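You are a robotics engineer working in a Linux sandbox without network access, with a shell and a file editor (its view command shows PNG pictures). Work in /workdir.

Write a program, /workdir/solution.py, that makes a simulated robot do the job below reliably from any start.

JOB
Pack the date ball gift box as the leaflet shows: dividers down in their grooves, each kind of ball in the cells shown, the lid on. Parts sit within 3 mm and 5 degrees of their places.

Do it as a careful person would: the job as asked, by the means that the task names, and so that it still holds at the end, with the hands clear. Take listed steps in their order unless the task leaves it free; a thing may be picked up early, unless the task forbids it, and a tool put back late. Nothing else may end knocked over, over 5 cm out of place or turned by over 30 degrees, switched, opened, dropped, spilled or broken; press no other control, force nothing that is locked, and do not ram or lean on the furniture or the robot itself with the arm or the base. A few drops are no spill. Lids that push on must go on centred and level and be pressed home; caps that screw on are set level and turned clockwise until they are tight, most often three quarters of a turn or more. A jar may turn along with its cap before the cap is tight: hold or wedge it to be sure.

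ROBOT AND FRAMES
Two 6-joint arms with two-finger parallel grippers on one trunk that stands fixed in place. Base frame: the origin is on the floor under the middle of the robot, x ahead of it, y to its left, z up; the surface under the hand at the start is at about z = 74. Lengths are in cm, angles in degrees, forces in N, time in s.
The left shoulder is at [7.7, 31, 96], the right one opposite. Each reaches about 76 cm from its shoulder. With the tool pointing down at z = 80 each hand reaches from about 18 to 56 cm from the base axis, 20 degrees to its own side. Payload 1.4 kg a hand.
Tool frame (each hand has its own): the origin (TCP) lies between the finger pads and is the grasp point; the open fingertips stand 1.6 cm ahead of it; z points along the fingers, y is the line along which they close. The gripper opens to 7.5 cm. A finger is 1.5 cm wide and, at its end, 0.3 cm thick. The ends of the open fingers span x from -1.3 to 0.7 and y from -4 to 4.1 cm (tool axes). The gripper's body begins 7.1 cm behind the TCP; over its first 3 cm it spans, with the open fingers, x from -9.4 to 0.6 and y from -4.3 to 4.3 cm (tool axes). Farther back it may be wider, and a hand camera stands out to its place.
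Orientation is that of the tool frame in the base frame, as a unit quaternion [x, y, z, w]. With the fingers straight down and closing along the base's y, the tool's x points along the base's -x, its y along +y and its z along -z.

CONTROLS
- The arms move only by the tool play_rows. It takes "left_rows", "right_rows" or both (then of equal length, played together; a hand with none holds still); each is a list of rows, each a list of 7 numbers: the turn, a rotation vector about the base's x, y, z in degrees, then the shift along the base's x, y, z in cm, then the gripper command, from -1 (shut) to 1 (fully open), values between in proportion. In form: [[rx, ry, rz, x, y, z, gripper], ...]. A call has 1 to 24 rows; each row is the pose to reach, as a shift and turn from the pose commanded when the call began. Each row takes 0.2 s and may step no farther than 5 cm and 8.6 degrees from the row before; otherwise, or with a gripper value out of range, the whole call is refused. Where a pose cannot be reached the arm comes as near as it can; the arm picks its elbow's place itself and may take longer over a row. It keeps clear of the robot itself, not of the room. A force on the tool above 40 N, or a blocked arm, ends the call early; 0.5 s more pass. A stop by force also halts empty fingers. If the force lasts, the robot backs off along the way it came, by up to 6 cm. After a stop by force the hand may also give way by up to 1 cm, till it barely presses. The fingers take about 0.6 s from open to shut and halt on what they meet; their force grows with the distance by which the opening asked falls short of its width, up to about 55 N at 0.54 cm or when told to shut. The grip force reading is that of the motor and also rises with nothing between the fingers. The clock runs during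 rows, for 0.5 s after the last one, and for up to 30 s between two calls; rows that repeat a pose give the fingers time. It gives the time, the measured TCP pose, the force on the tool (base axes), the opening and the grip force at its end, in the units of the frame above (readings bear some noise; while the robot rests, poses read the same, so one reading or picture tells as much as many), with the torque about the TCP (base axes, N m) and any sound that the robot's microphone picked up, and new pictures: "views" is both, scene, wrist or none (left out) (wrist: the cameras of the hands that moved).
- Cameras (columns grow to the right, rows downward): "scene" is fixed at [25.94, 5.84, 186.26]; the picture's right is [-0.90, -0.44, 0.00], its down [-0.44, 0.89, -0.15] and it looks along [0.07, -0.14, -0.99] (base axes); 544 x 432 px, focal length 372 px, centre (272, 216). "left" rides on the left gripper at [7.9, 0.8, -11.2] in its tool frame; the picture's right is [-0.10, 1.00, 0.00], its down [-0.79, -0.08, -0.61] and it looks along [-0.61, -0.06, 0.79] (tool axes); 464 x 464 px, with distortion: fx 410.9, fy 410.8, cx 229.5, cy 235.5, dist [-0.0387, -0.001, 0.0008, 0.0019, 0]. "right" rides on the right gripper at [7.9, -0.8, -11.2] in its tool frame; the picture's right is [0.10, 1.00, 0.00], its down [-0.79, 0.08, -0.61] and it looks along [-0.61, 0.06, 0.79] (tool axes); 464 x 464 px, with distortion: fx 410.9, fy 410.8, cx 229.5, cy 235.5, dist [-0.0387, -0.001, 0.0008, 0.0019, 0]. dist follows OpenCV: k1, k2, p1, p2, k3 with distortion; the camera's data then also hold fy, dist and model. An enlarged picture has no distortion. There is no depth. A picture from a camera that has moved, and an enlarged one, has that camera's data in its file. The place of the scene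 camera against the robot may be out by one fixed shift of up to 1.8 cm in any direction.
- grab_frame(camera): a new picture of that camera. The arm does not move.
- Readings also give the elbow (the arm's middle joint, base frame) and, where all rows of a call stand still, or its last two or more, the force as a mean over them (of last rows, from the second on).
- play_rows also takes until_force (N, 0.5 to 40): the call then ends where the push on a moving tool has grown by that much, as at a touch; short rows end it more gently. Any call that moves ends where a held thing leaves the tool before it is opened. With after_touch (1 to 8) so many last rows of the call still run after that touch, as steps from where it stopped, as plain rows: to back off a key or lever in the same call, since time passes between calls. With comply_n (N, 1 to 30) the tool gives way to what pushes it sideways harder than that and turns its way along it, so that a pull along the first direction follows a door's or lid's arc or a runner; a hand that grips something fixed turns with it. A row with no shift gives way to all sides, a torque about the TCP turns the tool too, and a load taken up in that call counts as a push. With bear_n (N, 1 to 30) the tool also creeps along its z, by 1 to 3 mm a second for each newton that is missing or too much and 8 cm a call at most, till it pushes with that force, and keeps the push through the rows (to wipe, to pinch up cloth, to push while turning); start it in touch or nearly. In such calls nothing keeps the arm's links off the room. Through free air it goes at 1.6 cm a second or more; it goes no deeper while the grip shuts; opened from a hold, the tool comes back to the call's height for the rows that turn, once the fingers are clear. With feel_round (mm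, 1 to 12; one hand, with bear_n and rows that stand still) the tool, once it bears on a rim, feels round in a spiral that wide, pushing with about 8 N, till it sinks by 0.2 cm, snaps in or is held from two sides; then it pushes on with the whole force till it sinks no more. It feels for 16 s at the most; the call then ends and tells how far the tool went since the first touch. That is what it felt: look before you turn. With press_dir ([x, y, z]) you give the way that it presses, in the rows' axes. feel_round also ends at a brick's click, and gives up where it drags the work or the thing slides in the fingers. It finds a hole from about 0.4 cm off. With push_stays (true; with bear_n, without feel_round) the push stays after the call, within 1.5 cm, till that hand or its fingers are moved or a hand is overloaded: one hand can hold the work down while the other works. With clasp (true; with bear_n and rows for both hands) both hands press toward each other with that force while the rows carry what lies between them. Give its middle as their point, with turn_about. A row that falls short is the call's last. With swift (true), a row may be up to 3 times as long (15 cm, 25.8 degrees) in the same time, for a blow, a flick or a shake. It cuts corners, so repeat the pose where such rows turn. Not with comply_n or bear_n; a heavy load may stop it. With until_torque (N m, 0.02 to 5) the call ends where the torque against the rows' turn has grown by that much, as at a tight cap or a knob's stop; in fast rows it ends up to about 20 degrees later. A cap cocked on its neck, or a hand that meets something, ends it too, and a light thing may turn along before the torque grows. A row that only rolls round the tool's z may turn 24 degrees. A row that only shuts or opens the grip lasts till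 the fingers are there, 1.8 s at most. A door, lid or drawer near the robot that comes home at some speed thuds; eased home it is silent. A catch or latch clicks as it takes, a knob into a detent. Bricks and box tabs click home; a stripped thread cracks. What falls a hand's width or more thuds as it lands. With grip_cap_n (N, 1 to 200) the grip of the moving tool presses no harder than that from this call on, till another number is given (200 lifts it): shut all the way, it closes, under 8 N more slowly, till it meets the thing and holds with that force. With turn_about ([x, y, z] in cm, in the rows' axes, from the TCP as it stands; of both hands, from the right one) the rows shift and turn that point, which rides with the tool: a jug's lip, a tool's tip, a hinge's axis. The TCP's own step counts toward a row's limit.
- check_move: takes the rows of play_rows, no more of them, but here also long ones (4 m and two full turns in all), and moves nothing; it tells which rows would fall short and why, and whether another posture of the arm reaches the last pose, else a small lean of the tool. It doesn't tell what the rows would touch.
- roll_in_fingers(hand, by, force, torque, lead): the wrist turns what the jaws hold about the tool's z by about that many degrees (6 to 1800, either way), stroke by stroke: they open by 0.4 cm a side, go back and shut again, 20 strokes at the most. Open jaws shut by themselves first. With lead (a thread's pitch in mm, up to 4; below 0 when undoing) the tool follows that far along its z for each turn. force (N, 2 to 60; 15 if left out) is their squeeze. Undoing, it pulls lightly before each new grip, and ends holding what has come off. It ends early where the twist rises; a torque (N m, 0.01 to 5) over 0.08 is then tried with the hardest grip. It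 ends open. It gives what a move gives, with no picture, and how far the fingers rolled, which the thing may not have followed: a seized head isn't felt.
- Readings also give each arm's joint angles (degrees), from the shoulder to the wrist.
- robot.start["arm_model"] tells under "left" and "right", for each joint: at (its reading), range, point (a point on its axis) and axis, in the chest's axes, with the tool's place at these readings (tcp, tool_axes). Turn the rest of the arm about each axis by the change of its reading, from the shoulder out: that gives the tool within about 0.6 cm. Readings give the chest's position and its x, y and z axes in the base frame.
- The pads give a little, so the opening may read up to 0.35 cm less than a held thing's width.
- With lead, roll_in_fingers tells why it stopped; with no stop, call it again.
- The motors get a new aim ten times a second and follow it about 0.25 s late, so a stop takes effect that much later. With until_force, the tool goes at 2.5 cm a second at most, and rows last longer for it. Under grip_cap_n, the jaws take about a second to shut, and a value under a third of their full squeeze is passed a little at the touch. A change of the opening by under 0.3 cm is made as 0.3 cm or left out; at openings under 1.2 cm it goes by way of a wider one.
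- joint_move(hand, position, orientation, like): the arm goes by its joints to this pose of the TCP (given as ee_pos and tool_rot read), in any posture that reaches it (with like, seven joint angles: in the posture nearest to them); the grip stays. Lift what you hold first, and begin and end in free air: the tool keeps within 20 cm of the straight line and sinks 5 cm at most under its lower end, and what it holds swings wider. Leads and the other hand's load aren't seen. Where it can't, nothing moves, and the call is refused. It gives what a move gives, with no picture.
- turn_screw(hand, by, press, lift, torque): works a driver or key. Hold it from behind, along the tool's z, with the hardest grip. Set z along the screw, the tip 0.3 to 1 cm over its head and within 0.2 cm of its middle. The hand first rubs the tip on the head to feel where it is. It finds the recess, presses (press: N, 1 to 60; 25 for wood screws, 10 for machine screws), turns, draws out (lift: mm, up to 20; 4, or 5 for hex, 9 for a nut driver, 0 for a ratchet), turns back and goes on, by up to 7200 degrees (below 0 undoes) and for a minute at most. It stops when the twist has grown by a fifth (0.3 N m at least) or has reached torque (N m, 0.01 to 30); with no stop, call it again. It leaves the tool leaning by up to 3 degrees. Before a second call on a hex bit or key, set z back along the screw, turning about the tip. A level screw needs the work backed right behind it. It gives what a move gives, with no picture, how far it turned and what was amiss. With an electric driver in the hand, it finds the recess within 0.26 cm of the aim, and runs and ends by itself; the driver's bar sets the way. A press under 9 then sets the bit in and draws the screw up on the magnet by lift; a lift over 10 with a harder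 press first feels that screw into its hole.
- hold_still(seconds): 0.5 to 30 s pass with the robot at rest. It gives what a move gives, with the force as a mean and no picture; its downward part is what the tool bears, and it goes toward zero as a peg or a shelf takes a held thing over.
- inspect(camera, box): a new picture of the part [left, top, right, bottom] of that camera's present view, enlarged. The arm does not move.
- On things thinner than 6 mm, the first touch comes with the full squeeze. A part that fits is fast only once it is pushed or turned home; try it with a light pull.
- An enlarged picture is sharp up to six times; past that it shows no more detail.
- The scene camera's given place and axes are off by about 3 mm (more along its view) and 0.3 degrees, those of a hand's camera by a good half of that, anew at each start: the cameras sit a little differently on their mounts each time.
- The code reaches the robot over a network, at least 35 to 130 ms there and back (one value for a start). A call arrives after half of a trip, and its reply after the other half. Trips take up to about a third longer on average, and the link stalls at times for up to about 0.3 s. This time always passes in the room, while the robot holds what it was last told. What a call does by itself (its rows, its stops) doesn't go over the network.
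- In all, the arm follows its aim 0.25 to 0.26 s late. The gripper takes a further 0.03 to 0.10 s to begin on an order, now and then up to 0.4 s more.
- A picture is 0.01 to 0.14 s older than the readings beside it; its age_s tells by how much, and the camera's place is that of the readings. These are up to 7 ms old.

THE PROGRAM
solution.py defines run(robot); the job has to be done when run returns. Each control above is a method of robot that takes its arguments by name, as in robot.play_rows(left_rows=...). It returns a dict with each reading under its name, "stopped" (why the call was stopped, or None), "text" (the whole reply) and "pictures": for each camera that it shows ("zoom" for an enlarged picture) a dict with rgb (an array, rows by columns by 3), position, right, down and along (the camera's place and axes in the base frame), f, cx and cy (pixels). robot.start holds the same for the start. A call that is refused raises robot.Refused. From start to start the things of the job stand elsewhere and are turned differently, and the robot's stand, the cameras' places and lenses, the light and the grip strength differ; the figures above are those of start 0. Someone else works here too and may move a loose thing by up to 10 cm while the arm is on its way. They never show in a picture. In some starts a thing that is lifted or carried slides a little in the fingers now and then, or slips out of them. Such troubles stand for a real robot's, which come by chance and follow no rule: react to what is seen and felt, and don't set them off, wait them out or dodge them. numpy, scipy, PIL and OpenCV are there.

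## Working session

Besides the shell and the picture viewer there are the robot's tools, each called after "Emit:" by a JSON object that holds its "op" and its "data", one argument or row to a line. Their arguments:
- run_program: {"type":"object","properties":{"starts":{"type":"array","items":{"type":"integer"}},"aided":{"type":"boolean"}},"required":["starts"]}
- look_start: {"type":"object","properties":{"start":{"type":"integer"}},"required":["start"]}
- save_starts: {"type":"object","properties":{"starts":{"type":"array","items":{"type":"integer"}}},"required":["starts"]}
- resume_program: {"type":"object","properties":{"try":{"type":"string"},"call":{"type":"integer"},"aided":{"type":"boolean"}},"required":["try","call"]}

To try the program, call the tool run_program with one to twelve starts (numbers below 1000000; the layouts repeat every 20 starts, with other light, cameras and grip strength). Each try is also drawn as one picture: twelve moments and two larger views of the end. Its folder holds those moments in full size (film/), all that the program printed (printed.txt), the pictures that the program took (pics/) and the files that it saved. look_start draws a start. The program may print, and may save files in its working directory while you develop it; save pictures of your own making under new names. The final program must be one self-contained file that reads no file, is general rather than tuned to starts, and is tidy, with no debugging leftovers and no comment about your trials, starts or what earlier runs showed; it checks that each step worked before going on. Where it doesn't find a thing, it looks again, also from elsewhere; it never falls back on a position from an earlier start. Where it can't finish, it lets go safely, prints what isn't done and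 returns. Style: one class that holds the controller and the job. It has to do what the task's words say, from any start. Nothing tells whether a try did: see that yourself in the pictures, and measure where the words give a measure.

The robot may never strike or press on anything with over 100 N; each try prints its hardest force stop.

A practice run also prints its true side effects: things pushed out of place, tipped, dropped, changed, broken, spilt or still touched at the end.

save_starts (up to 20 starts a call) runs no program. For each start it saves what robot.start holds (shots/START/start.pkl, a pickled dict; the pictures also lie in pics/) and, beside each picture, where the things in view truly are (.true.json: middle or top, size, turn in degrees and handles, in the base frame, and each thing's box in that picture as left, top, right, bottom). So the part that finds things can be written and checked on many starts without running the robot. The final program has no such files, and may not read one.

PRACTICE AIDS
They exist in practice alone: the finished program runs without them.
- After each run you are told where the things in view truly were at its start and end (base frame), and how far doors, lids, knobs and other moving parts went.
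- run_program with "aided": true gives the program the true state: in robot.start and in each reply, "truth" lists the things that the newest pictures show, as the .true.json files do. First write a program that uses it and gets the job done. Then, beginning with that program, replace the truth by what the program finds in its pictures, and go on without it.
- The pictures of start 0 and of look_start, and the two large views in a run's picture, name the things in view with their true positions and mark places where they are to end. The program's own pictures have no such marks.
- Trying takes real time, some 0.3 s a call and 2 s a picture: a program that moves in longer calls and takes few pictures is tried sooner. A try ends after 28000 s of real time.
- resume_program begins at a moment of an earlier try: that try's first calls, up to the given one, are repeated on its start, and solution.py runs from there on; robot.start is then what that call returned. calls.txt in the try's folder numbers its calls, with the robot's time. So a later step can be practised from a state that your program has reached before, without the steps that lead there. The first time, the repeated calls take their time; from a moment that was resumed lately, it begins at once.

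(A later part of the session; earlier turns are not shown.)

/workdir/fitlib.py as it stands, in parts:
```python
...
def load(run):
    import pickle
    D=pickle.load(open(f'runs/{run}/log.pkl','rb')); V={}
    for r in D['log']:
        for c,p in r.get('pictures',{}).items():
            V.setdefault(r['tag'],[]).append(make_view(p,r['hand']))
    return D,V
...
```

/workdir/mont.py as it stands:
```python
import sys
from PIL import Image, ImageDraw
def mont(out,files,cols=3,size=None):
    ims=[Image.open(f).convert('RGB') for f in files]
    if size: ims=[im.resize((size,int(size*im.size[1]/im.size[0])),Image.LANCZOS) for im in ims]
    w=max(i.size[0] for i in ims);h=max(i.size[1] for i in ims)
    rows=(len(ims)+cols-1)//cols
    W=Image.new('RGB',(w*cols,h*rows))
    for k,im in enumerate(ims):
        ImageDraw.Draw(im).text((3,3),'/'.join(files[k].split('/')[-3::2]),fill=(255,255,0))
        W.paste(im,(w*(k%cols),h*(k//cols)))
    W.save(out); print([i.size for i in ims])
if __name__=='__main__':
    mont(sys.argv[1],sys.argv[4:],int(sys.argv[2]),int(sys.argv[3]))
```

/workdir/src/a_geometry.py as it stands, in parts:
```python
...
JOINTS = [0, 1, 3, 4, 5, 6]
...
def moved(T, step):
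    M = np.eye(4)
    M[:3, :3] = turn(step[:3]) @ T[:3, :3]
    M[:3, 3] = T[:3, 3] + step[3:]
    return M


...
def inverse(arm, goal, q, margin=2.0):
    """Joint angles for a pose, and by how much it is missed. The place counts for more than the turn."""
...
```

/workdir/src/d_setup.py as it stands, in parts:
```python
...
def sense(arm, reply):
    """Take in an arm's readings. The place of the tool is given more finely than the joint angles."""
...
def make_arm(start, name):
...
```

```bash
cd /workdir && grep -n -E '^(align|landed|press|again|left|==)' runs/015_start6/dev.txt | sed -n 40,200p | cut -c1-110 | awk '{printf "%s | ", $0; if (NR%2==0) print ""}'; echo; head -32 runs/015_start11/dev.txt | grep -v '^  [rl] c' | cut -c1-200
```

```text
146:press 6 [-0.07  0.05  1.25 -0.08 -0.02  0.82] [-3.16, -2.94, 0.88] [ -0.16 178.83   1.2   -2.52   0.13   2 | 148:press 10 [-0.07  0.05  0.66 -0.07 -0.03  0.58] [-5.23, -5.29, 5.98] [ -0.21 177.94   1.39  -2.54   0.12    | 
150:press 14 [-0.07  0.06  0.61 -0.07 -0.04  0.53] [-3.11, -3.46, 11.23] [ -0.24 177.9    1.58  -2.54   0.12   | 152:press 18 [-0.07  0.05  0.52 -0.07 -0.03  0.45] [-0.12, -0.12, 15.03] [ -0.19 177.78   1.83  -2.55   0.12   | 
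154:press 22 [-0.05  0.04  0.41 -0.05  0.02  0.4 ] [-1.77, -1.2, 19.22] [ -0.03 177.47   2.1   -2.57   0.13    | 156:press 26 [-0.07  0.06  0.03 -0.07  0.01 -0.  ] [-3.16, -2.37, 22.98] [ -0.1  177.14   2.56  -2.57   0.12   | 
159:left at [-0.07  0.03 -0.   -0.07  0.01  0.  ] | 160:== checkpoint 154 | 
161:== set_divider 1 | 179:align 4.51 [-1.26 -0.84  0.19 -1.26 -0.78 -0.19] | 
182:align 0.77 [-0.34 -0.    0.01 -0.35  0.08 -0.01] | 185:align 0.56 [-0.19 -0.02 -0.   -0.19 -0.01  0.  ] | 
188:align 0.48 [ 0.09  0.06 -0.05  0.09  0.04  0.05] | 191:align 0.39 [-0.04 -0.06 -0.03 -0.04 -0.1   0.03] | 
194:landed [-0.06 -0.07 -0.08 -0.06 -0.1  -0.03] | 197:align -0.05 [-0.04 -0.06 -0.04 -0.04 -0.09  0.04] | 
200:align 0.33 [-0.01 -0.03 -0.04 -0.01 -0.08  0.04] | 203:landed [-0.06 -0.07 -0.08 -0.06 -0.11 -0.02] | 
206:align 0.52 [-0.04 -0.07 -0.02 -0.04 -0.12  0.02] | 209:align 0.53 [ 0.   -0.08 -0.04  0.   -0.04  0.04] | 
212:landed [-0.04 -0.11 -0.11 -0.04 -0.05 -0.04] | 215:align -0.05 [-0.05 -0.09 -0.04 -0.05 -0.01  0.04] | 
218:align 0.33 [-0.05 -0.04 -0.03 -0.05 -0.09  0.03] | 221:landed [-0.1  -0.1   0.09 -0.1  -0.13  0.16] | 
224:align 0.36 [-0.15 -0.15 -0.03 -0.15 -0.18  0.03] | 227:align 0.54 [ 0.03 -0.01 -0.05  0.03 -0.04  0.05] | 
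230:landed [0.09 0.04 0.1  0.09 0.01 0.23] | 233:align 0.25 [ 0.04 -0.03 -0.04  0.04 -0.09  0.04] | 
236:align 0.29 [ 0.01 -0.03 -0.03  0.01 -0.06  0.03] | 239:landed [ 0.08  0.02  0.14  0.08 -0.02  0.22] | 
242:align 0.59 [ 0.04 -0.07 -0.03  0.04 -0.1   0.03] | 245:align 0.63 [-0.02 -0.06 -0.02 -0.02 -0.04  0.02] | 
248:landed [0.05 0.01 0.45 0.05 0.05 0.54] | 251:align 1.12 [-0.11 -0.17 -0.01 -0.11 -0.12  0.01] | 
254:align 1.14 [-0.16 -0.21  0.   -0.16 -0.18 -0.  ] | 257:align 1.1 [-0.01 -0.07 -0.03 -0.01 -0.05  0.03] | 
260:landed [ 0.02 -0.04  0.06  0.02 -0.04  0.11] | 263:again | 
266:align 2.88 [-0.64 -0.71  0.17 -0.64 -0.76 -0.17] | 269:align 1.27 [-0.08 -0.09  0.08 -0.08 -0.09 -0.08] | 
272:align 1.03 [ 0.04  0.01  0.06  0.04 -0.02 -0.06] | 275:landed [0.09 0.06 0.16 0.09 0.   0.08] | 
278:align 0.21 [ 0.1  -0.04  0.05  0.1  -0.1  -0.05] | 281:align 0.31 [-0.02  0.02  0.09 -0.02 -0.03 -0.09] | 
284:landed [-0.06 -0.02  0.07 -0.06 -0.05 -0.12] | 287:align 0.06 [-0.08 -0.04  0.1  -0.08 -0.07 -0.1 ] | 
290:align 0.43 [-0.09 -0.08  0.1  -0.09 -0.09 -0.1 ] | 293:align 0.34 [ 0.19  0.15  0.06  0.19  0.14 -0.06] | 
296:align 0.61 [-0.11 -0.13  0.1  -0.11 -0.14 -0.1 ] | 299:align 0.65 [-0.03 -0.07  0.09 -0.04 -0.07 -0.09] | 
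302:landed [-0.02 -0.06  0.18 -0.02 -0.06  0.01] | 305:align 0.25 [-0.05 -0.12  0.1  -0.05 -0.14 -0.1 ] | 
308:align 0.63 [ 0.14 -0.01  0.06  0.14 -0.02 -0.06] | 311:align 0.66 [ 0.02 -0.14  0.08  0.02 -0.15 -0.08] | 
314:align 0.67 [ 0.02 -0.14  0.08  0.02 -0.13 -0.08] | 317:align 0.58 [ 0.12  0.02  0.06  0.11 -0.04 -0.06] | 
320:align 0.61 [ 0.04  0.05  0.07  0.04  0.07 -0.07] | 323:landed [-0.01  0.   -0.01 -0.01  0.04 -0.17] | 
326:align -0.22 [-0.02 -0.03  0.07 -0.02  0.02 -0.07] | 329:align 0.41 [-0.09 -0.08  0.08 -0.09 -0.06 -0.08] | 
332:align 0.51 [-0.13 -0.13  0.09 -0.13 -0.11 -0.09] | 335:align 0.64 [-0.08 -0.08  0.09 -0.08 -0.09 -0.09] | 
338:align 0.56 [ 0.01 -0.01  0.07  0.01 -0.02 -0.07] | 341:landed [0.1  0.08 0.27 0.1  0.08 0.18] | 
344:align 0.37 [ 0.06  0.01  0.07  0.05 -0.   -0.07] | 347:align 0.28 [ 0.07  0.02  0.06  0.07 -0.   -0.06] | 
350:align 0.5 [ 0.07 -0.07  0.05  0.07 -0.06 -0.05] | 353:align 0.53 [-0.02  0.02  0.06 -0.02  0.05 -0.06] | 
356:landed [0.11 0.13 0.4  0.11 0.13 0.31] | 359:align 0.62 [-0.01  0.01  0.07 -0.01  0.01 -0.07] | 
362:landed [0.08 0.08 0.32 0.08 0.09 0.22] | 365:align 0.62 [-0.   -0.01  0.07 -0.   -0.01 -0.07] | 
368:landed [0.1  0.08 0.39 0.1  0.08 0.3 ] | 371:again | 
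374:align 3.82 [-0.56 -0.57  0.26 -0.56 -0.57 -0.26] | 377:align 2.14 [-0.   -0.05  0.14 -0.   -0.04 -0.14] | 
380:align 1.35 [-0.07 -0.1   0.14 -0.08 -0.12 -0.14] | 383:align 1.02 [-0.15 -0.17  0.16 -0.15 -0.17 -0.16] | 
386:align 0.82 [ 0.14  0.08  0.11  0.14  0.06 -0.11] | 389:align 0.72 [ 0.15  0.04  0.1   0.15  0.05 -0.1 ] | 
392:align 0.75 [ 0.01 -0.15  0.13  0.01 -0.15 -0.13] | 395:align 0.9 [-0.02 -0.09  0.14 -0.03 -0.08 -0.14] | 
398:landed [-0.03 -0.05  0.14 -0.04 -0.03 -0.14] | 401:align 0.28 [-0.02 -0.05  0.14 -0.02 -0.04 -0.14] | 
404:landed [-0.1  -0.06  0.05 -0.11 -0.05 -0.27] | 407:align 0.05 [-0.11 -0.07  0.16 -0.11 -0.06 -0.16] | 
410:align 0.26 [-0.1  -0.07  0.16 -0.11 -0.05 -0.16] | 413:align 0.31 [-0.1  -0.07  0.16 -0.11 -0.05 -0.16] | 
416:align 0.63 [ 0.09  0.09  0.12  0.09  0.11 -0.12] | 419:align 0.63 [-0.09 -0.07  0.16 -0.09 -0.05 -0.16] | 
422:align 0.72 [ 0.05  0.03  0.14  0.04  0.05 -0.14] | 425:landed [0.11 0.09 0.3  0.11 0.1  0.08] | 
428:align 0.49 [ 0.   -0.03  0.13  0.   -0.03 -0.13] | 431:landed [-0.05 -0.06 -0.01 -0.06 -0.05 -0.3 ] | 
434:align 0.15 [-0.01 -0.02  0.13 -0.01 -0.02 -0.13] | 437:landed [-0.05 -0.06  0.05 -0.06 -0.05 -0.25] | 
440:align -0.09 [-0.   -0.02  0.14 -0.01 -0.01 -0.14] | 443:align 0.33 [-0.03 -0.05  0.14 -0.03 -0.06 -0.14] | 
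446:landed [-0.05 -0.09  0.17 -0.05 -0.07 -0.1 ] | 449:align 0.37 [-0.08 -0.11  0.14 -0.08 -0.09 -0.14] | 
452:align 0.49 [-0.06 -0.1   0.15 -0.07 -0.12 -0.15] | 455:align 0.51 [ 0.08  0.03  0.12  0.08 -0.   -0.12] | 
458:align 0.49 [ 0.1   0.01  0.11  0.09  0.08 -0.11] | 461:align 0.55 [ 0.03 -0.01  0.13  0.03 -0.02 -0.13] | 
464:landed [0.09 0.03 0.31 0.09 0.03 0.07] | 467:align 0.24 [-0.02 -0.07  0.14 -0.02 -0.08 -0.14] | 
470:align 0.33 [-0.01 -0.06  0.14 -0.02 -0.09 -0.14] | 473:align 0.53 [-0.02 -0.08  0.14 -0.02 -0.11 -0.14] | 
476:align 0.59 [-0.   -0.3   0.15 -0.01 -0.34 -0.15] | 479:align 0.72 [ 0.06  0.07  0.12  0.06  0.08 -0.12] | 
482:landed [0.19 0.21 0.47 0.19 0.2  0.31] | 485:again | 

 fit001 c5 0.0s box:389/0.89 r[-0.94  0.32 -1.01  0.4   0.63  0.01]
 fit002 c5 0.0s box:195/0.44 r[-0.79  0.26 -0.99  0.21  0.4  -0.04]
 fit003 c5 0.0s box:390/0.89 r[-1.01  0.37 -1.22 -0.14 -0.44  0.02]
 fit004 c5 0.0s box:389/0.89 r[ 0.01 -0.01  0.   -0.   -0.   -0.  ]
== checkpoint 5
== set_divider 0
 fit005 c7 0.1s rack:77/0.70 long :57/0.59 short:20/0.44 short:23/0.68 short:21/0.66 short:37/0.74 short:20/0.67 r[ 0.75 -0.69 -0.   -0.04 -0.14 -0.05]
 fit006 c7 0.1s rack:48/0.39 long :44/0.40 short:9/0.19 short:11/0.37 short:14/0.44 short:30/0.60 short:12/0.57 r[ 1.36 -0.76 -0.05 -0.35 -0.33 -0.18]
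 fit007 c7 0.1s rack:77/0.71 long :57/0.59 short:19/0.42 short:23/0.68 short:20/0.62 short:37/0.74 short:20/0.67 r[ 0.76 -0.65  1.99 -1.49 -0.36 -0.04]
 fit008 c7 0.0s rack:78/0.71 long :56/0.58 short:21/0.47 short:22/0.61 short:18/0.58 short:36/0.72 short:20/0.67 r[-0.08 -0.09 -0.   -0.01  0.06 -0.04]
 fit009 c9 0.0s box:159/0.35 l[-0.12  0.66  1.    0.5  -0.45 -0.15]
 fit010 c9 0.0s box:170/0.40 l[ 0.28 -0.48  1.19  0.29 -0.2  -0.79]
 fit011 c9 0.0s box:147/0.34 l[ 0.55 -0.53  1.6   0.33  0.32 -0.79]
 fit012 c9 0.1s box:179/0.39 l[ 0.52 -0.58 -0.24  0.83 -0.21 -0.77]
 fit013 c9 0.1s box:165/0.37 l[ 0.44 -4.64 -0.99  0.06 -0.94 -0.93]
 fit014 c9 0.0s box:139/0.33 l[0.8  0.97 0.   0.44 0.08 0.36]
left lost
 fit015 c11 0.1s rack:30/0.64 long :66/0.96 short:13/0.48 short:20/0.57 short:15/0.45 short:0/0.00 short:0/0.00 r[-0.53 -0.09 -0.37 -0.18 -0.04  0.2 ]
 fit016 c13 0.1s rack:16/0.50 long :30/0.88 short:7/0.39 short:15/0.54 short:1/0.08 short:0/0.00 short:0/0.00 r[-0.05 -0.31  0.17  0.01  0.1  -0.03]
 fit017 c17 0.1s box:165/0.38 l[ 1.21 -0.58  0.19  0.2  -0.17 -0.59]
 fit018 c17 0.1s box:136/0.33 l[-0.56 -2.43  0.33 -0.76  0.01 -0.38]
 fit019 c17 0.1s box:154/0.36 l[ 0.39 -2.91 -0.75 -0.2  -0.63 -0.47]
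 fit020 c17 0.0s box:147/0.38 l[-2.1   1.39  1.19 -0.22  0.25 -0.21]
```

```bash
cd /workdir && grep -n '^  r c' runs/015_start6/dev.txt | sed -n 6,34p | cut -c1-200; python3 mont.py v/m.png 2 700 runs/015_start11/fit022.jpg runs/015_start11/fit030.jpg runs/015_start6/fit025.jpg runs/015_start0/fit032.jpg
```

```text
27:  r c16 dq[ 0.   -4.69 -2.72  7.41 -0.    0.  ] err[-0.17  0.02  0.11 -0.49  0.08  0.  ] xyz[ 0.17 -0.07 -0.08] F [ 1.   0.9 -1.6]
28:  r c17 dq[ 26.6   29.38 -54.05  24.22   0.05 -56.01] err[ 0.12  0.56  0.14  0.15 -0.36 -0.09] xyz[-0.32 -0.06 -0.51] F [2.4 0.5 1.3]
35:  r c21 dq[ 0.    1.51  0.   -1.66 -1.34  0.1 ] err[-0.05 -0.11 -0.24  0.09  0.25  0.04] xyz[ 0.15 -0.    0.19] F [-2.7 -3.8  0.6]
38:  r c24 dq[ 0.    0.24  0.    0.   -0.34  0.  ] err[-0.01 -0.2   0.03  0.11 -0.12  0.03] xyz[-0.02  0.02  0.15] F [-0.8 -0.3  1. ]
41:  r c27 dq[0.   1.26 0.   0.   0.   0.  ] err[-0.02 -0.52  0.23 -0.21  0.07  0.01] xyz[0.11 0.07 0.31] F [-2.1 -4.1  1.4]
44:  r c30 dq[ 0.   -0.63  0.    0.    0.    0.  ] err[-0.13  0.31  0.1   0.08 -0.04  0.01] xyz[-0.05 -0.19 -0.28] F [ 3.6  4.4 -0.7]
47:  r c33 dq[ 0.   -0.57  0.   -0.21  0.   -0.13] err[-0.1   0.46 -0.6  -0.21 -0.13 -0.08] xyz[ 0.2   0.14 -0.16] F [-3.9 -3.1  1.2]
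50:  r c36 dq[ 0.   -0.11  0.    0.7   0.    0.  ] err[ 0.02 -0.11  0.31  0.24  0.01 -0.01] xyz[-0.15 -0.15 -0.01] F [-3.3 -2.5 -0.5]
53:  r c39 dq[ 0.    0.    0.   -0.31  0.    0.  ] err[-0.1  -0.19 -0.33  0.44 -0.12 -0.02] xyz[ 0.05 -0.02  0.3 ] F [-2.6 -3.8 -0.5]
56:  r c42 dq[ 0.    0.27  0.   -0.32  0.    0.  ] err[ 0.03  0.05 -0.1  -0.16  0.01 -0.01] xyz[ 0.05  0.09 -0.01] F [-3.8 -4.1  0.4]
59:  r c45 dq[0.   0.   0.   0.25 0.   0.  ] err[-0.08 -0.05 -0.1   0.38 -0.12 -0.02] xyz[-0.04 -0.1   0.09] F [-1.8 -0.7 -0.5]
62:  r c48 dq[0.   1.12 0.   0.   0.   0.  ] err[ 0.03 -0.28 -0.11 -0.16  0.03  0.02] xyz[0.12 0.16 0.25] F [-2.9 -3.1  0.6]
65:  r c51 dq[ 0.   -0.63  0.    0.    0.    0.  ] err[ 0.06  0.31  0.4  -0.44  0.01 -0.03] xyz[-0.09 -0.03 -0.42] F [-2.9 -5.3 -1.1]
68:  r c54 dq[ 0.   -0.99  0.48  0.    0.    0.  ] err[-0.    0.6   0.52 -0.46  0.01  0.07] xyz[-0.15 -0.16 -0.7 ] F [3.6 3.6 0.2]
71:  r c57 dq[ 0.   -0.9   0.    0.    0.   -0.12] err[ 0.    0.18 -0.01  0.01 -0.04  0.01] xyz[-0.04 -0.02 -0.14] F [ 2.9  2.4 -0.2]
74:  r c60 dq[0.   0.93 0.   0.   0.   0.  ] err[-0.06 -0.37  0.13 -0.11 -0.03 -0.02] xyz[0.09 0.04 0.24] F [-4.5 -4.3  0. ]
77:  r c63 dq[ 0.   -0.63  0.    0.    0.    0.  ] err[-0.04  0.3  -0.37  0.27 -0.02 -0.05] xyz[ 0.01 -0.04 -0.09] F [1.7 2.3 0.4]
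80:  r c66 dq[ 0.  -0.3  0.   0.   0.   0. ] err[-0.04 -0.15 -0.19  0.19 -0.05 -0.08] xyz[0.05 0.02 0.2 ] F [0.3 0.2 0.5]
83:  r c69 dq[ 0.    0.    0.26  0.    0.   -0.11] err[-0.01 -0.08  0.53  0.19 -0.09 -0.06] xyz[-0.21 -0.21 -0.12] F [2.8 1.9 0. ]
86:  r c72 dq[-0.44 -0.19  0.   -0.58 -1.03 -0.32] err[ 0.11  0.17 -0.82  0.17  0.29  0.22] xyz[0.15 0.19 0.19] F [-5.6 -4.8 -0.6]
89:  r c75 dq[-0.17  0.    0.64  0.    0.    0.  ] err[ 0.01 -0.14  0.01 -0.01 -0.05  0.11] xyz[-0.    0.05  0.1 ] F [-0.8 -0.1  0.3]
92:  r c78 dq[ 0.    0.    0.    0.    0.11 -0.17] err[-0.03 -0.16 -0.19  0.05 -0.4  -0.14] xyz[0.01 0.14 0.19] F [-1.3 -1.8 -0.2]
95:  r c81 dq[-0.14  0.12  0.26  0.    0.    0.  ] err[-0.11 -0.16  0.24 -0.01 -0.08  0.08] xyz[-0.   -0.09  0.04] F [0.5 1.3 0.5]
98:  r c84 dq[ 0.    0.    0.   -0.24 -0.24 -0.19] err[ 0.05  0.02 -1.45  0.28 -0.09 -0.21] xyz[0.33 0.43 0.55] F [ 0.9  1.4 -0.4]
101:  r c87 dq[ 0.    0.    1.2   0.   -0.21  0.12] err[ 0.08  0.   -0.07  0.24  0.09  0.01] xyz[-0.07 -0.02  0.04] F [ 0.6  0.6 -0.8]
103:  r c90 dq[0.  1.2 0.  0.  0.  0. ] err[-0.03 -0.7   0.38 -0.33  0.03 -0.01] xyz[0.14 0.1  0.39] F [1.6 2.  2.2]
106:  r c93 dq[ 0.   -0.63  0.    0.    0.    0.  ] err[-0.05  0.26  0.46 -0.32 -0.03  0.01] xyz[-0.08 -0.13 -0.4 ] F [-0.3 -0.1  1. ]
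109:  r c96 dq[ 0.   -0.68  0.    0.   -0.17  0.  ] err[-0.03  0.42  0.32 -0.19  0.    0.02] xyz[-0.11 -0.15 -0.46] F [1.8 1.4 0. ]
112:  r c99 dq[ 0.   -0.59  0.   -0.17 -0.15  0.  ] err[-0.04  0.22 -0.84  0.45  0.01  0.03] xyz[0.11 0.07 0.17] F [-1.9 -0.9  0.1]
[(700, 700), (700, 350), (700, 350), (700, 700)]
```

View /workdir/v/m.png

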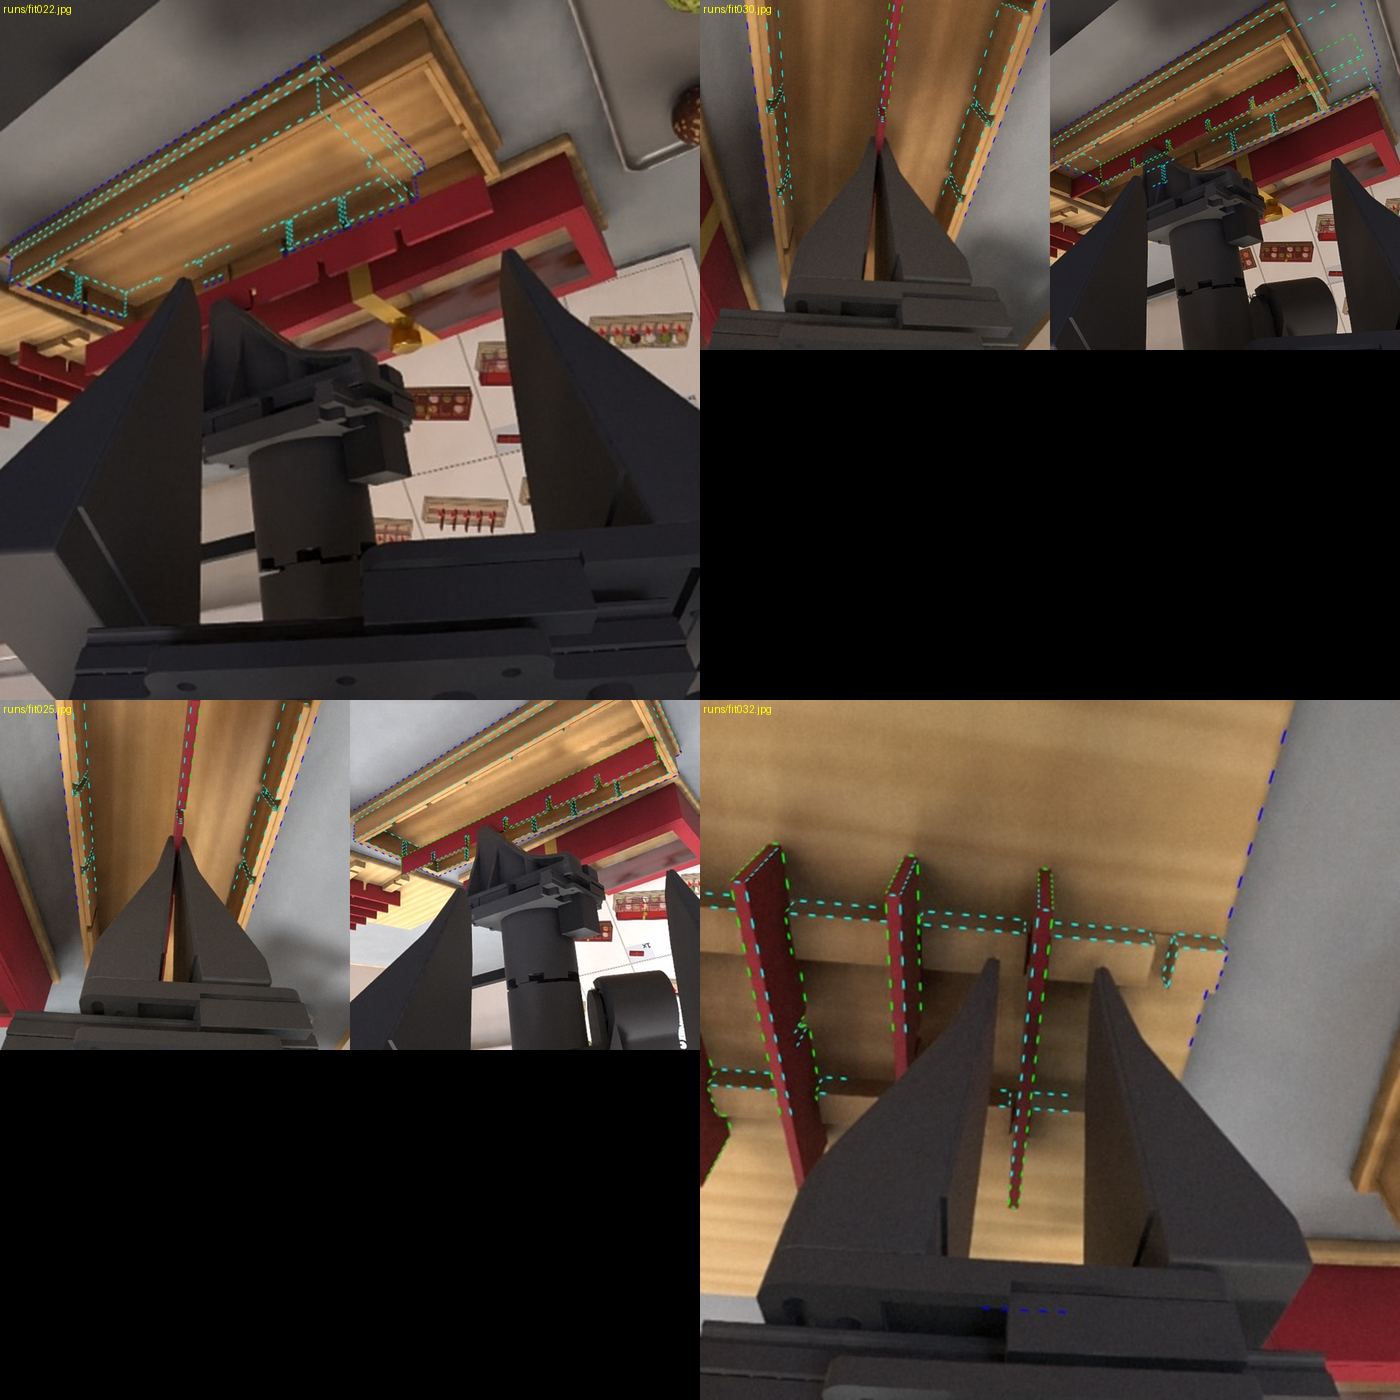

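```bash
cd /workdir && cat > an6.py <<'E'
from lib import *
import sys
run=sys.argv[1]; st=int(run.split('start')[1])
log=pickle.load(open(f'runs/{run}/log.pkl','rb'))
start=pickle.load(open(f'shots/{st%20}/start.pkl','rb'))
name=sys.argv[4] if len(sys.argv)>4 else 'right'
arm=make_arm(start,name)
cmd=arm.read
for n,(fn,kw,r) in enumerate(log,1):
    if fn!='play_rows' or name+'_rows' not in kw: continue
    rows=kw[name+'_rows']; q0=arm.q
    qc=[inverse(arm,moved(cmd,np.array(row[:6])),arm.q,-5)[0] for row in rows]
    cmd=moved(cmd,np.array(rows[-1][:6]))
    sense(arm,r)
    raw=np.array(r[name+'_joint angles'])[JOINTS]
    if int(sys.argv[2])<=n<=int(sys.argv[3]):
        print(n,'cmd-q0',qc[-1]-q0,'moved',arm.q-q0,'cmd-q',qc[-1]-arm.q,'raw-q',np.round(raw-arm.q,1))
print(arm.q, arm.limits.T)
E
python3 an6.py 015_start6 17 110 | cut -c1-200
```

```text
17 cmd-q0 [ 26.88  30.26 -53.75  23.82  -0.59 -56.44] moved [ 26.72  29.94 -53.91  24.37  -0.31 -56.1 ] cmd-q [ 0.16  0.33  0.16 -0.55 -0.28 -0.34] raw-q [-0. -0. -0.  0.  0. -0.]
21 cmd-q0 [ 0.02  2.33 -0.55 -1.99 -1.71  0.59] moved [ 0.01  1.59 -0.52 -1.42 -1.    0.2 ] cmd-q [ 0.01  0.74 -0.03 -0.57 -0.71  0.39] raw-q [-0. -0.  0.  0.  0. -0.]
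24 cmd-q0 [ 0.01  1.12 -0.48  0.28 -0.88  0.08] moved [ 0.02  0.23 -0.26  0.33 -0.41  0.1 ] cmd-q [-0.01  0.9  -0.21 -0.04 -0.47 -0.02] raw-q [-0.1 -0.  -0.  -0.   0.  -0. ]
27 cmd-q0 [-0.01  2.19 -0.38  0.17 -0.03 -0.01] moved [-0.01  0.88  0.04 -0.06  0.1  -0.01] cmd-q [ 0.    1.32 -0.42  0.24 -0.13 -0.01] raw-q [-0.1 -0.   0.   0.1  0.   0. ]
30 cmd-q0 [-0.02  0.25 -0.35  0.22 -0.01 -0.01] moved [-0.12 -0.24 -0.06  0.28  0.01  0.01] cmd-q [ 0.11  0.49 -0.29 -0.05 -0.02 -0.01] raw-q [-0.  0.  0. -0.  0. -0.]
33 cmd-q0 [ 0.04  0.39 -0.48 -0.57 -0.02 -0.53] moved [-0.05  0.06 -0.89 -0.23 -0.09 -0.21] cmd-q [ 0.08  0.33  0.41 -0.35  0.07 -0.32] raw-q [ 0. -0. -0.  0. -0.  0.]
36 cmd-q0 [ 0.09  0.69 -0.4   1.61  0.07  0.13] moved [ 0.09  0.   -0.09  1.22  0.1   0.1 ] cmd-q [-0.01  0.69 -0.32  0.4  -0.03  0.03] raw-q [ 0. -0. -0. -0. -0.  0.]
39 cmd-q0 [ 0.04  0.03 -0.37 -0.61 -0.01  0.05] moved [-0.06 -0.03 -0.61  0.31 -0.11  0.  ] cmd-q [ 0.1   0.06  0.23 -0.92  0.1   0.05] raw-q [-0.  0. -0. -0.  0. -0.]
42 cmd-q0 [ 0.08  1.17 -0.28 -0.83  0.12  0.04] moved [ 0.07  0.52 -0.39 -0.29  0.11 -0.  ] cmd-q [ 0.01  0.65  0.11 -0.54  0.01  0.04] raw-q [ 0. -0. -0. -0. -0. -0.]
45 cmd-q0 [ 0.04  0.08 -0.17  0.88  0.02  0.05] moved [-0.07  0.11 -0.31  0.78 -0.11  0.  ] cmd-q [ 0.11 -0.03  0.13  0.1   0.13  0.05] raw-q [-0. -0. -0. -0.  0. -0.]
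48 cmd-q0 [ 0.08  2.   -0.21  0.05  0.14  0.02] moved [ 0.06  1.02 -0.39  0.07  0.12  0.  ] cmd-q [ 0.02  0.97  0.18 -0.02  0.02  0.01] raw-q [ 0.   0.  -0.  -0.1 -0.  -0. ]
51 cmd-q0 [ 0.08  0.24 -0.24  0.01  0.04  0.06] moved [ 0.09 -0.15  0.09 -0.25  0.   -0.01] cmd-q [-0.01  0.39 -0.33  0.26  0.04  0.06] raw-q [ 0. -0. -0. -0. -0. -0.]
54 cmd-q0 [ 0.08 -0.06  0.62  0.08  0.13  0.07] moved [ 0.03 -0.15  0.57 -0.2   0.09  0.1 ] cmd-q [ 0.05  0.1   0.05  0.28  0.04 -0.03] raw-q [ 0.   0.1  0.  -0.  -0.  -0. ]
57 cmd-q0 [ 0.06 -0.27 -0.37  0.13  0.08 -0.49] moved [ 0.01 -0.53 -0.28  0.17 -0.01 -0.1 ] cmd-q [ 0.05  0.26 -0.08 -0.04  0.09 -0.38] raw-q [-0. -0. -0. -0.  0. -0.]
60 cmd-q0 [ 0.07  1.55 -0.55  0.22  0.1   0.02] moved [-0.04  0.82 -0.33  0.15  0.01 -0.01] cmd-q [ 0.11  0.73 -0.22  0.07  0.09  0.03] raw-q [ 0. -0.  0.  0. -0.  0.]
63 cmd-q0 [ 0.06 -0.11 -0.33  0.13  0.06  0.07] moved [-0.03 -0.17 -0.61  0.44 -0.02  0.01] cmd-q [ 0.09  0.06  0.28 -0.31  0.08  0.06] raw-q [-0.  0.  0.  0.  0. -0.]
66 cmd-q0 [ 0.07  0.23 -0.35  0.12  0.11  0.09] moved [-0.01 -0.27 -0.45  0.35  0.    0.  ] cmd-q [ 0.09  0.5   0.1  -0.23  0.11  0.09] raw-q [-0.  0. -0. -0.  0. -0.]
69 cmd-q0 [ 0.1   0.1   0.04  0.25  0.15 -0.4 ] moved [ 0.04  0.25  0.18  0.53 -0.02 -0.1 ] cmd-q [ 0.06 -0.15 -0.13 -0.29  0.16 -0.3 ] raw-q [-0.1 -0.  -0.   0.   0.  -0. ]
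72 cmd-q0 [-0.63  0.45 -0.5  -0.99 -1.35 -0.65] moved [-0.31  0.15 -1.13 -0.21 -0.69 -0.1 ] cmd-q [-0.32  0.3   0.63 -0.79 -0.66 -0.55] raw-q [-0.  0.  0.  0.  0. -0.]
75 cmd-q0 [-0.41 -0.12  0.78 -0.02  0.07 -0.03] moved [-0.14 -0.01  0.45  0.17  0.01  0.1 ] cmd-q [-0.28 -0.11  0.33 -0.19  0.05 -0.13] raw-q [-0.  0. -0. -0.  0. -0.]
78 cmd-q0 [ 0.04 -0.   -0.32  0.03  0.74 -0.64] moved [-0.    0.03 -0.5   0.27 -0.2  -0.3 ] cmd-q [ 0.04 -0.04  0.18 -0.24  0.94 -0.33] raw-q [-0. -0. -0. -0.  0. -0.]
81 cmd-q0 [-0.39  0.75  0.44 -0.09  0.24  0.01] moved [-0.24  0.1   0.29  0.09  0.01  0.1 ] cmd-q [-0.15  0.66  0.15 -0.19  0.22 -0.09] raw-q [ 0. -0. -0. -0. -0.  0.]
84 cmd-q0 [ 0.09  0.09 -0.27 -0.76 -0.64 -0.62] moved [ 0.08  0.2  -1.69  0.21 -0.29 -0.4 ] cmd-q [ 0.01 -0.11  1.43 -0.97 -0.35 -0.22] raw-q [ 0. -0. -0. -0. -0.  0.]
87 cmd-q0 [ 0.07  0.09  1.35 -0.07 -0.53  0.49] moved [ 0.11  0.19  0.82  0.44 -0.04  0.11] cmd-q [-0.04 -0.1   0.53 -0.51 -0.49  0.38] raw-q [-0.1  0.  -0.  -0.1  0.  -0. ]
90 cmd-q0 [ 0.02  2.02 -0.24 -0.1   0.23  0.03] moved [-0.03  0.74 -0.03 -0.1   0.11 -0.  ] cmd-q [ 0.05  1.28 -0.21 -0.    0.12  0.03] raw-q [-0.   0.1 -0.  -0.1  0.  -0. ]
93 cmd-q0 [ 0.05  0.15 -0.09 -0.15  0.19  0.02] moved [-0.02 -0.16  0.19 -0.13  0.   -0.  ] cmd-q [ 0.07  0.32 -0.29 -0.02  0.18  0.02] raw-q [-0.  0. -0. -0.  0. -0.]
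96 cmd-q0 [ 0.07  0.06 -0.01 -0.19 -0.56  0.02] moved [ 0.03 -0.1   0.14 -0.05 -0.11  0.01] cmd-q [ 0.04  0.16 -0.15 -0.14 -0.45  0.01] raw-q [-0.   0.  -0.  -0.1  0.  -0. ]
99 cmd-q0 [ 0.05  0.05 -0.41 -0.71 -0.56 -0.01] moved [-0.01 -0.11 -1.33  0.57 -0.1  -0.  ] cmd-q [ 0.06  0.15  0.92 -1.28 -0.47 -0.01] raw-q [-0.  0. -0. -0.  0. -0.]
102 cmd-q0 [ 0.1   0.03  0.38 -0.12  0.19  0.48] moved [-0.01  0.02 -0.33  0.14  0.1  -0.21] cmd-q [ 0.11  0.01  0.71 -0.26  0.09  0.69] raw-q [-0.  0.  0.  0.  0.  0.]
105 cmd-q0 [ 0.06  0.68  0.77 -0.17  0.13  0.81] moved [ 0.02  0.28 -0.16  0.47 -0.01  0.41] cmd-q [ 0.04  0.4   0.94 -0.63  0.14  0.4 ] raw-q [-0.   0.  -0.  -0.1  0.  -0. ]
108 cmd-q0 [ 0.08  2.06 -0.17 -0.13  0.15  0.13] moved [ 0.05  1.26 -1.18  0.19  0.02 -0.  ] cmd-q [ 0.03  0.8   1.   -0.32  0.14  0.14] raw-q [ 0. -0. -0. -0. -0. -0.]
[35.89 43.46 79.79 56.32 89.4  44.2 ] [[-148.  -88.    2.  -88.    2. -118.]
 [ 173.  118.  175.   88.  178.  118.]]
```

```bash
cd /workdir && cat > solution.py <<'E'
import numpy as np
np.set_printoptions(precision=2, suppress=True, linewidth=170)
def run(robot):
    def show(tag, r): print(tag, r['t'], np.array(r['right_ee_pos']), np.array(r['right_joint angles']), np.array(r['right_ft_force']))
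    show('start', robot.start); print(robot.start['text'][:1500])
    for i in range(5): show('hold', robot.hold_still(seconds=0.5))
    for i in range(6): show('row', robot.play_rows(right_rows=[[0,0,0,0,0,0,-1]], views='none'))
    for i in range(4): show('rows', robot.play_rows(right_rows=[[0,0,0,0,0,0,-1]]*8, views='none'))
    for d in (2,-1,-1,1):
        show('up', robot.play_rows(right_rows=[[0,0,0,0,0,d*k/6,-1] for k in (1,2,3,4,5,6,6,6)], views='none'))
        for i in range(2): show('hold', robot.hold_still(seconds=0.5))
E
sed -n 80,86p runs/015_start6/calls.txt | cut -c1-200
```

```text
80 109.3 s inspect
81 112.5 s play_rows
82 112.6 s grab_frame
83 112.7 s inspect
84 116.0 s play_rows
85 116.0 s grab_frame
86 116.1 s inspect
```

Emit:
{"op": "resume_program", "data": {
  "try": "015_start6",
  "call": 84,
  "aided": true
}}

```text
start 6: the program ran to its end; ended at 152 s after 27 calls; force stops 0; side effects: gift long is still touched; picture: runs/016_start6/film.png
truly, at the start (base frame, cm): wooden gift box middle [40.5, 5.2, 75.5], turned -96.0 degrees; long divider middle [40.5, -17.0, 76.3], turned 1.0 degrees; short divider middle [40.6, -20.1, 76.3], turned 1.0 degrees; short divider middle [40.6, -23.2, 76.3], turned 1.0 degrees; short divider middle [40.7, -26.3, 76.3], turned 1.0 degrees; short divider middle [40.8, -29.4, 76.3], turned 1.0 degrees; short divider middle [40.8, -32.5, 76.3], turned 1.0 degrees; coconut ball middle [43.2, 41.3, 76.0], turned 96.0 degrees; plain date ball middle [52.0, 48.8, 75.6], turned -106.0 degrees; sesame ball middle [34.3, 42.1, 76.0], turned -69.0 degrees; coconut ball middle [43.4, 35.6, 76.0], turned -127.0 degrees; plain date ball middle [51.1, 36.0, 76.0], turned 83.0 degrees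; sesame ball middle [30.6, 35.4, 76.0], turned 110.0 degrees; pistachio ball middle [37.6, 33.7, 76.0], turned 79.0 degrees; coconut ball middle [43.3, 29.4, 76.0], turned -8.0 degrees; plain date ball middle [49.5, 42.9, 76.0], turned -91.0 degrees
truly, at the end (base frame, cm): wooden gift box middle [40.4, 5.1, 75.5], turned -96.0 degrees; long divider middle [41.0, 5.6, 79.4], turned 84.0 degrees; short divider middle [40.6, -20.0, 76.3], turned 1.0 degrees; short divider middle [40.6, -23.1, 76.3], turned 1.0 degrees; short divider middle [40.7, -26.2, 76.3], turned 1.0 degrees; short divider middle [40.7, -29.3, 76.3], turned 1.0 degrees; short divider middle [40.8, -32.4, 76.3], turned 1.0 degrees; coconut ball middle [43.2, 41.3, 76.0], turned 96.0 degrees; plain date ball middle [52.0, 48.8, 75.6], turned -106.0 degrees; sesame ball middle [34.3, 42.1, 76.0], turned -69.0 degrees; coconut ball middle [43.4, 35.6, 76.0], turned -127.0 degrees; plain date ball middle [51.1, 36.0, 76.0], turned 83.0 degrees; sesame ball middle [30.6, 35.4, 76.0], turned 110.0 degrees; pistachio ball middle [37.6, 33.7, 76.0], turned 79.0 degrees; coconut ball middle [43.3, 29.4, 76.0], turned -8.0 degrees; plain date ball middle [49.5, 42.9, 76.0], turned -91.0 degrees
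6.0]
chest axes: [[1.0, 0.0, 0.0], [0.0, 1.0, 0.0], [0.0, 0.0, 1.0]]
hold 117.0 [40.59  3.68 80.84] [ 46.7  67.5   0.   38.8  73.2  88.2 -35.5] [1.3 1.4 0.2]
hold 118.1 [40.59  3.68 80.83] [ 46.7  67.5   0.   38.8  73.2  88.2 -35.5] [1.3 0.1 1.1]
hold 119.2 [40.58  3.67 80.83] [ 46.7  67.5   0.   38.8  73.2  88.2 -35.5] [0.8 1.3 1.2]
hold 120.3 [40.58  3.67 80.82] [ 46.7  67.5   0.   38.8  73.2  88.2 -35.5] [1.  0.7 0.8]
hold 121.4 [40.58  3.67 80.81] [ 46.7  67.5   0.   38.9  73.2  88.2 -35.5] [1.  0.7 0.2]
row 122.2 [40.58  3.67 80.81] [ 46.7  67.5   0.   38.9  73.2  88.2 -35.5] [1.1 1.6 0.8]
row 123.0 [40.57  3.66 80.81] [ 46.6  67.5   0.   38.9  73.2  88.2 -35.5] [1.3 1.1 0.4]
row 123.7 [40.57  3.66 80.8 ] [ 46.6  67.5   0.   38.9  73.2  88.2 -35.5] [1.  0.5 0.7]
row 124.5 [40.57  3.66 80.8 ] [ 46.6  67.5   0.   38.9  73.2  88.2 -35.5] [-0.2  1.4  0.4]
row 125.3 [40.57  3.66 80.79] [ 46.6  67.5   0.   38.9  73.2  88.2 -35.5] [0.8 0.8 1.5]
row 126.1 [40.57  3.65 80.79] [ 46.6  67.5   0.   38.9  73.2  88.2 -35.5] [ 0.6  0.7 -0.4]
rows 128.3 [40.55  3.64 80.79] [ 46.6  67.5   0.   38.9  73.2  88.2 -35.5] [-0.1  1.4 -0.1]
rows 130.5 [40.55  3.63 80.78] [ 46.6  67.5   0.   38.9  73.2  88.2 -35.5] [0.5 0.1 0.6]
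rows 132.7 [40.54  3.63 80.77] [ 46.6  67.6   0.   38.9  73.2  88.2 -35.6] [0.7 0.7 0.5]
rows 134.9 [40.54  3.62 80.76] [ 46.6  67.6   0.   38.9  73.2  88.2 -35.6] [0.  1.2 0.8]
up 137.1 [40.33  3.4  81.78] [ 46.6  67.4   0.   37.1  75.9  88.2 -35.6] [-1.9 -2.2 -0.6]
hold 138.1 [40.33  3.41 81.79] [ 46.6  67.3   0.   37.1  75.9  88.2 -35.6] [-1.9 -2.3 -2.4]
hold 139.2 [40.34  3.41 81.79] [ 46.6  67.3   0.   37.1  75.9  88.2 -35.6] [-1.8 -2.4  0.1]
up 141.4 [40.38  3.45 81.46] [ 46.6  67.4   0.   37.6  75.2  88.2 -35.6] [ 1.3  2.6 -0.2]
hold 142.6 [40.37  3.44 81.46] [ 46.6  67.5   0.   37.6  75.2  88.2 -35.6] [ 2.7  2.4 -1. ]
hold 143.7 [40.37  3.44 81.45] [ 46.6  67.5   0.   37.6  75.2  88.2 -35.6] [2.4 1.9 0.1]
up 145.9 [40.38  3.43 80.75] [ 46.7  67.5   0.   39.1  73.6  88.2 -35.6] [-0.6 -1.6  0.5]
hold 147.0 [40.38  3.43 80.75] [ 46.7  67.5   0.   39.1  73.6  88.2 -35.6] [-1.4 -1.   0.3]
hold 148.1 [40.38  3.43 80.74] [ 46.7  67.5   0.   39.1  73.6  88.2 -35.6] [-0.9 -1.2  0.4]
up 150.3 [40.51  3.56 81.18] [ 46.6  67.4   0.   38.2  74.2  88.2 -35.6] [-2.9 -1.8 -1.3]
hold 151.3 [40.52  3.57 81.18] [ 46.6  67.4   0.   38.2  74.2  88.2 -35.6] [-2.8 -2.3 -0.7]
hold 152.4 [40.52  3.57 81.18] [ 46.6  67.4   0.   38.2  74.2  88.2 -35.6] [-2.7 -2.  -0.3]
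```

```bash
cd /workdir && cat > an7.py <<'E'
from lib import *
import sys
run=sys.argv[1]; st=int(run.split('start')[1])
log=pickle.load(open(f'runs/{run}/log.pkl','rb'))
start=pickle.load(open(f'shots/{st%20}/start.pkl','rb'))
name='right'
arm=make_arm(start,name)
cmd=arm.read
for n,(fn,kw,r) in enumerate(log,1):
    if fn!='play_rows' or name+'_rows' not in kw: continue
    rows=kw[name+'_rows']; q0=arm.q
    qc=np.array([inverse(arm,moved(cmd,np.array(row[:6])),arm.q,-5)[0] for row in rows])
    cmd=moved(cmd,np.array(rows[-1][:6]))
    sense(arm,r)
    if n in (33,84,99,108):
        print(n,q0); print(np.c_[qc-q0,np.array(rows)[:,:6]][[0,2,3,5,7,-1]]); print(arm.q-q0); 
        if n==84: print(r['text'])
E
python3 an7.py 015_start6 | cut -c1-200
```

```text
33 [ 47.13  65.57  44.9   69.62  89.29 -34.7 ]
[[ 0.04 -1.56 -0.48  1.3  -0.02  0.78  0.64 -0.6  -0.86  0.03  0.02  1.78]
 [ 0.04 -1.56 -0.48  1.3  -0.02  0.78  0.64 -0.6  -0.86  0.03  0.02  1.78]
 [ 0.04  0.17 -0.48 -0.04 -0.02 -0.15  0.36 -0.34  0.06  0.17  0.08  0.33]
 [ 0.04  0.28 -0.48 -0.3  -0.02 -0.33  0.47 -0.45  0.25  0.24  0.14  0.22]
 [ 0.04  0.35 -0.48 -0.48 -0.02 -0.46  0.55 -0.52  0.37  0.28  0.18  0.15]
 [ 0.04  0.39 -0.48 -0.57 -0.02 -0.53  0.59 -0.56  0.44  0.31  0.2   0.11]]
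[-0.05  0.06 -0.89 -0.23 -0.09 -0.21]
84 [ 46.57  67.31  40.51  73.01  88.51 -35.1 ]
[[ 0.09  0.09 -0.27  0.95  1.16  0.67 -0.77 -0.58 -0.49 -0.09 -0.13  0.73]
 [ 0.09  0.09 -0.27  0.95  1.16  0.67 -0.77 -0.58 -0.49 -0.09 -0.13  0.73]
 [ 0.09  0.09 -0.27 -0.22 -0.18 -0.24  1.02 -0.41  0.38  0.03  0.49  0.59]
 [ 0.09  0.09 -0.27 -0.48 -0.41 -0.42  1.37 -0.43  0.57  0.08  0.61  0.56]
 [ 0.09  0.09 -0.27 -0.66 -0.56 -0.55  1.61 -0.44  0.69  0.1   0.69  0.55]
 [ 0.09  0.09 -0.27 -0.76 -0.64 -0.62  1.74 -0.45  0.76  0.12  0.74  0.54]]
[ 0.08  0.2  -1.69  0.21 -0.29 -0.4 ]
t: 116.0
left_ee_pos: [28.29, 19.08, 93.22]
left_tool_rot: [0.271, 0.919, -0.081, 0.274]
left_ft_force: [-0.3, 0.1, 0.1]
left_mean force: [0.13, 0.29, 0.4]
left_moment: [0.03, 0.04, -0.01]
left_grip_width: 7.49
left_finger_force: 0.1
left_joint angles: [24.2, -25.8, 0.0, 138.7, 34.2, 85.3, -7.2]
left_elbow: [-2.61, 33.9, 119.79]
right_ee_pos: [40.58, 3.66, 80.84]
right_tool_rot: [-0.657, 0.753, 0.016, 0.002]
right_ft_force: [0.9, 1.4, -0.4]
right_mean force: [1.74, 2.1, 0.68]
right_moment: [-0.06, -0.01, -0.04]
right_grip_width: 0.2
right_finger_force: 58.2
right_joint angles: [46.7, 67.5, 0.0, 38.8, 73.2, 88.2, -35.5]
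right_elbow: [24.1, -10.81, 106.1]
right joints allow a turn about the tool's z of: [160.0, -80.0]
chest position: [0.02, 0.01, 96.0]
chest axes: [[1.0, 0.0, 0.0], [0.0, 1.0, 0.0], [0.0, 0.0, 1.0]]
99 [ 46.74  68.18  39.94  73.37  88.19 -35.39]
[[ 0.05 -1.43 -0.41  1.11  1.24 -0.01 -0.71 -1.65  0.06  0.37 -0.32  1.52]
 [ 0.05 -1.43 -0.41  1.11  1.24 -0.01 -0.71 -1.65  0.06  0.37 -0.32  1.52]
 [ 0.05 -0.18 -0.41 -0.17 -0.1  -0.01  0.23 -0.69  0.03  0.23  0.1   0.38]
 [ 0.05 -0.07 -0.41 -0.43 -0.33 -0.01  0.49 -0.63  0.03  0.24  0.2   0.26]
 [ 0.05  0.   -0.41 -0.61 -0.48 -0.01  0.67 -0.59  0.03  0.24  0.27  0.19]
 [ 0.05  0.05 -0.41 -0.71 -0.56 -0.01  0.76 -0.56  0.02  0.24  0.31  0.14]]
[-0.01 -0.11 -1.33  0.57 -0.1  -0.  ]
108 [ 46.74  68.37  38.12  74.55  88.19 -35.19]
[[ 0.08  1.04 -0.17 -0.13  0.15  0.13 -0.02  0.01  0.31  0.07  0.1  -0.07]
 [ 0.08  1.54 -0.17 -0.13  0.15  0.13 -0.39  0.36  0.31 -0.03 -0.01 -0.46]
 [ 0.08  1.73 -0.17 -0.13  0.15  0.13 -0.52  0.49  0.31 -0.07 -0.05 -0.61]
 [ 0.08  1.98 -0.17 -0.13  0.15  0.13 -0.71  0.66  0.31 -0.12 -0.1  -0.81]
 [ 0.08  2.06 -0.17 -0.13  0.15  0.13 -0.77  0.72  0.31 -0.13 -0.12 -0.88]
 [ 0.08  2.06 -0.17 -0.13  0.15  0.13 -0.77  0.72  0.31 -0.13 -0.12 -0.88]]
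[ 0.05  1.26 -1.18  0.19  0.02 -0.  ]
```

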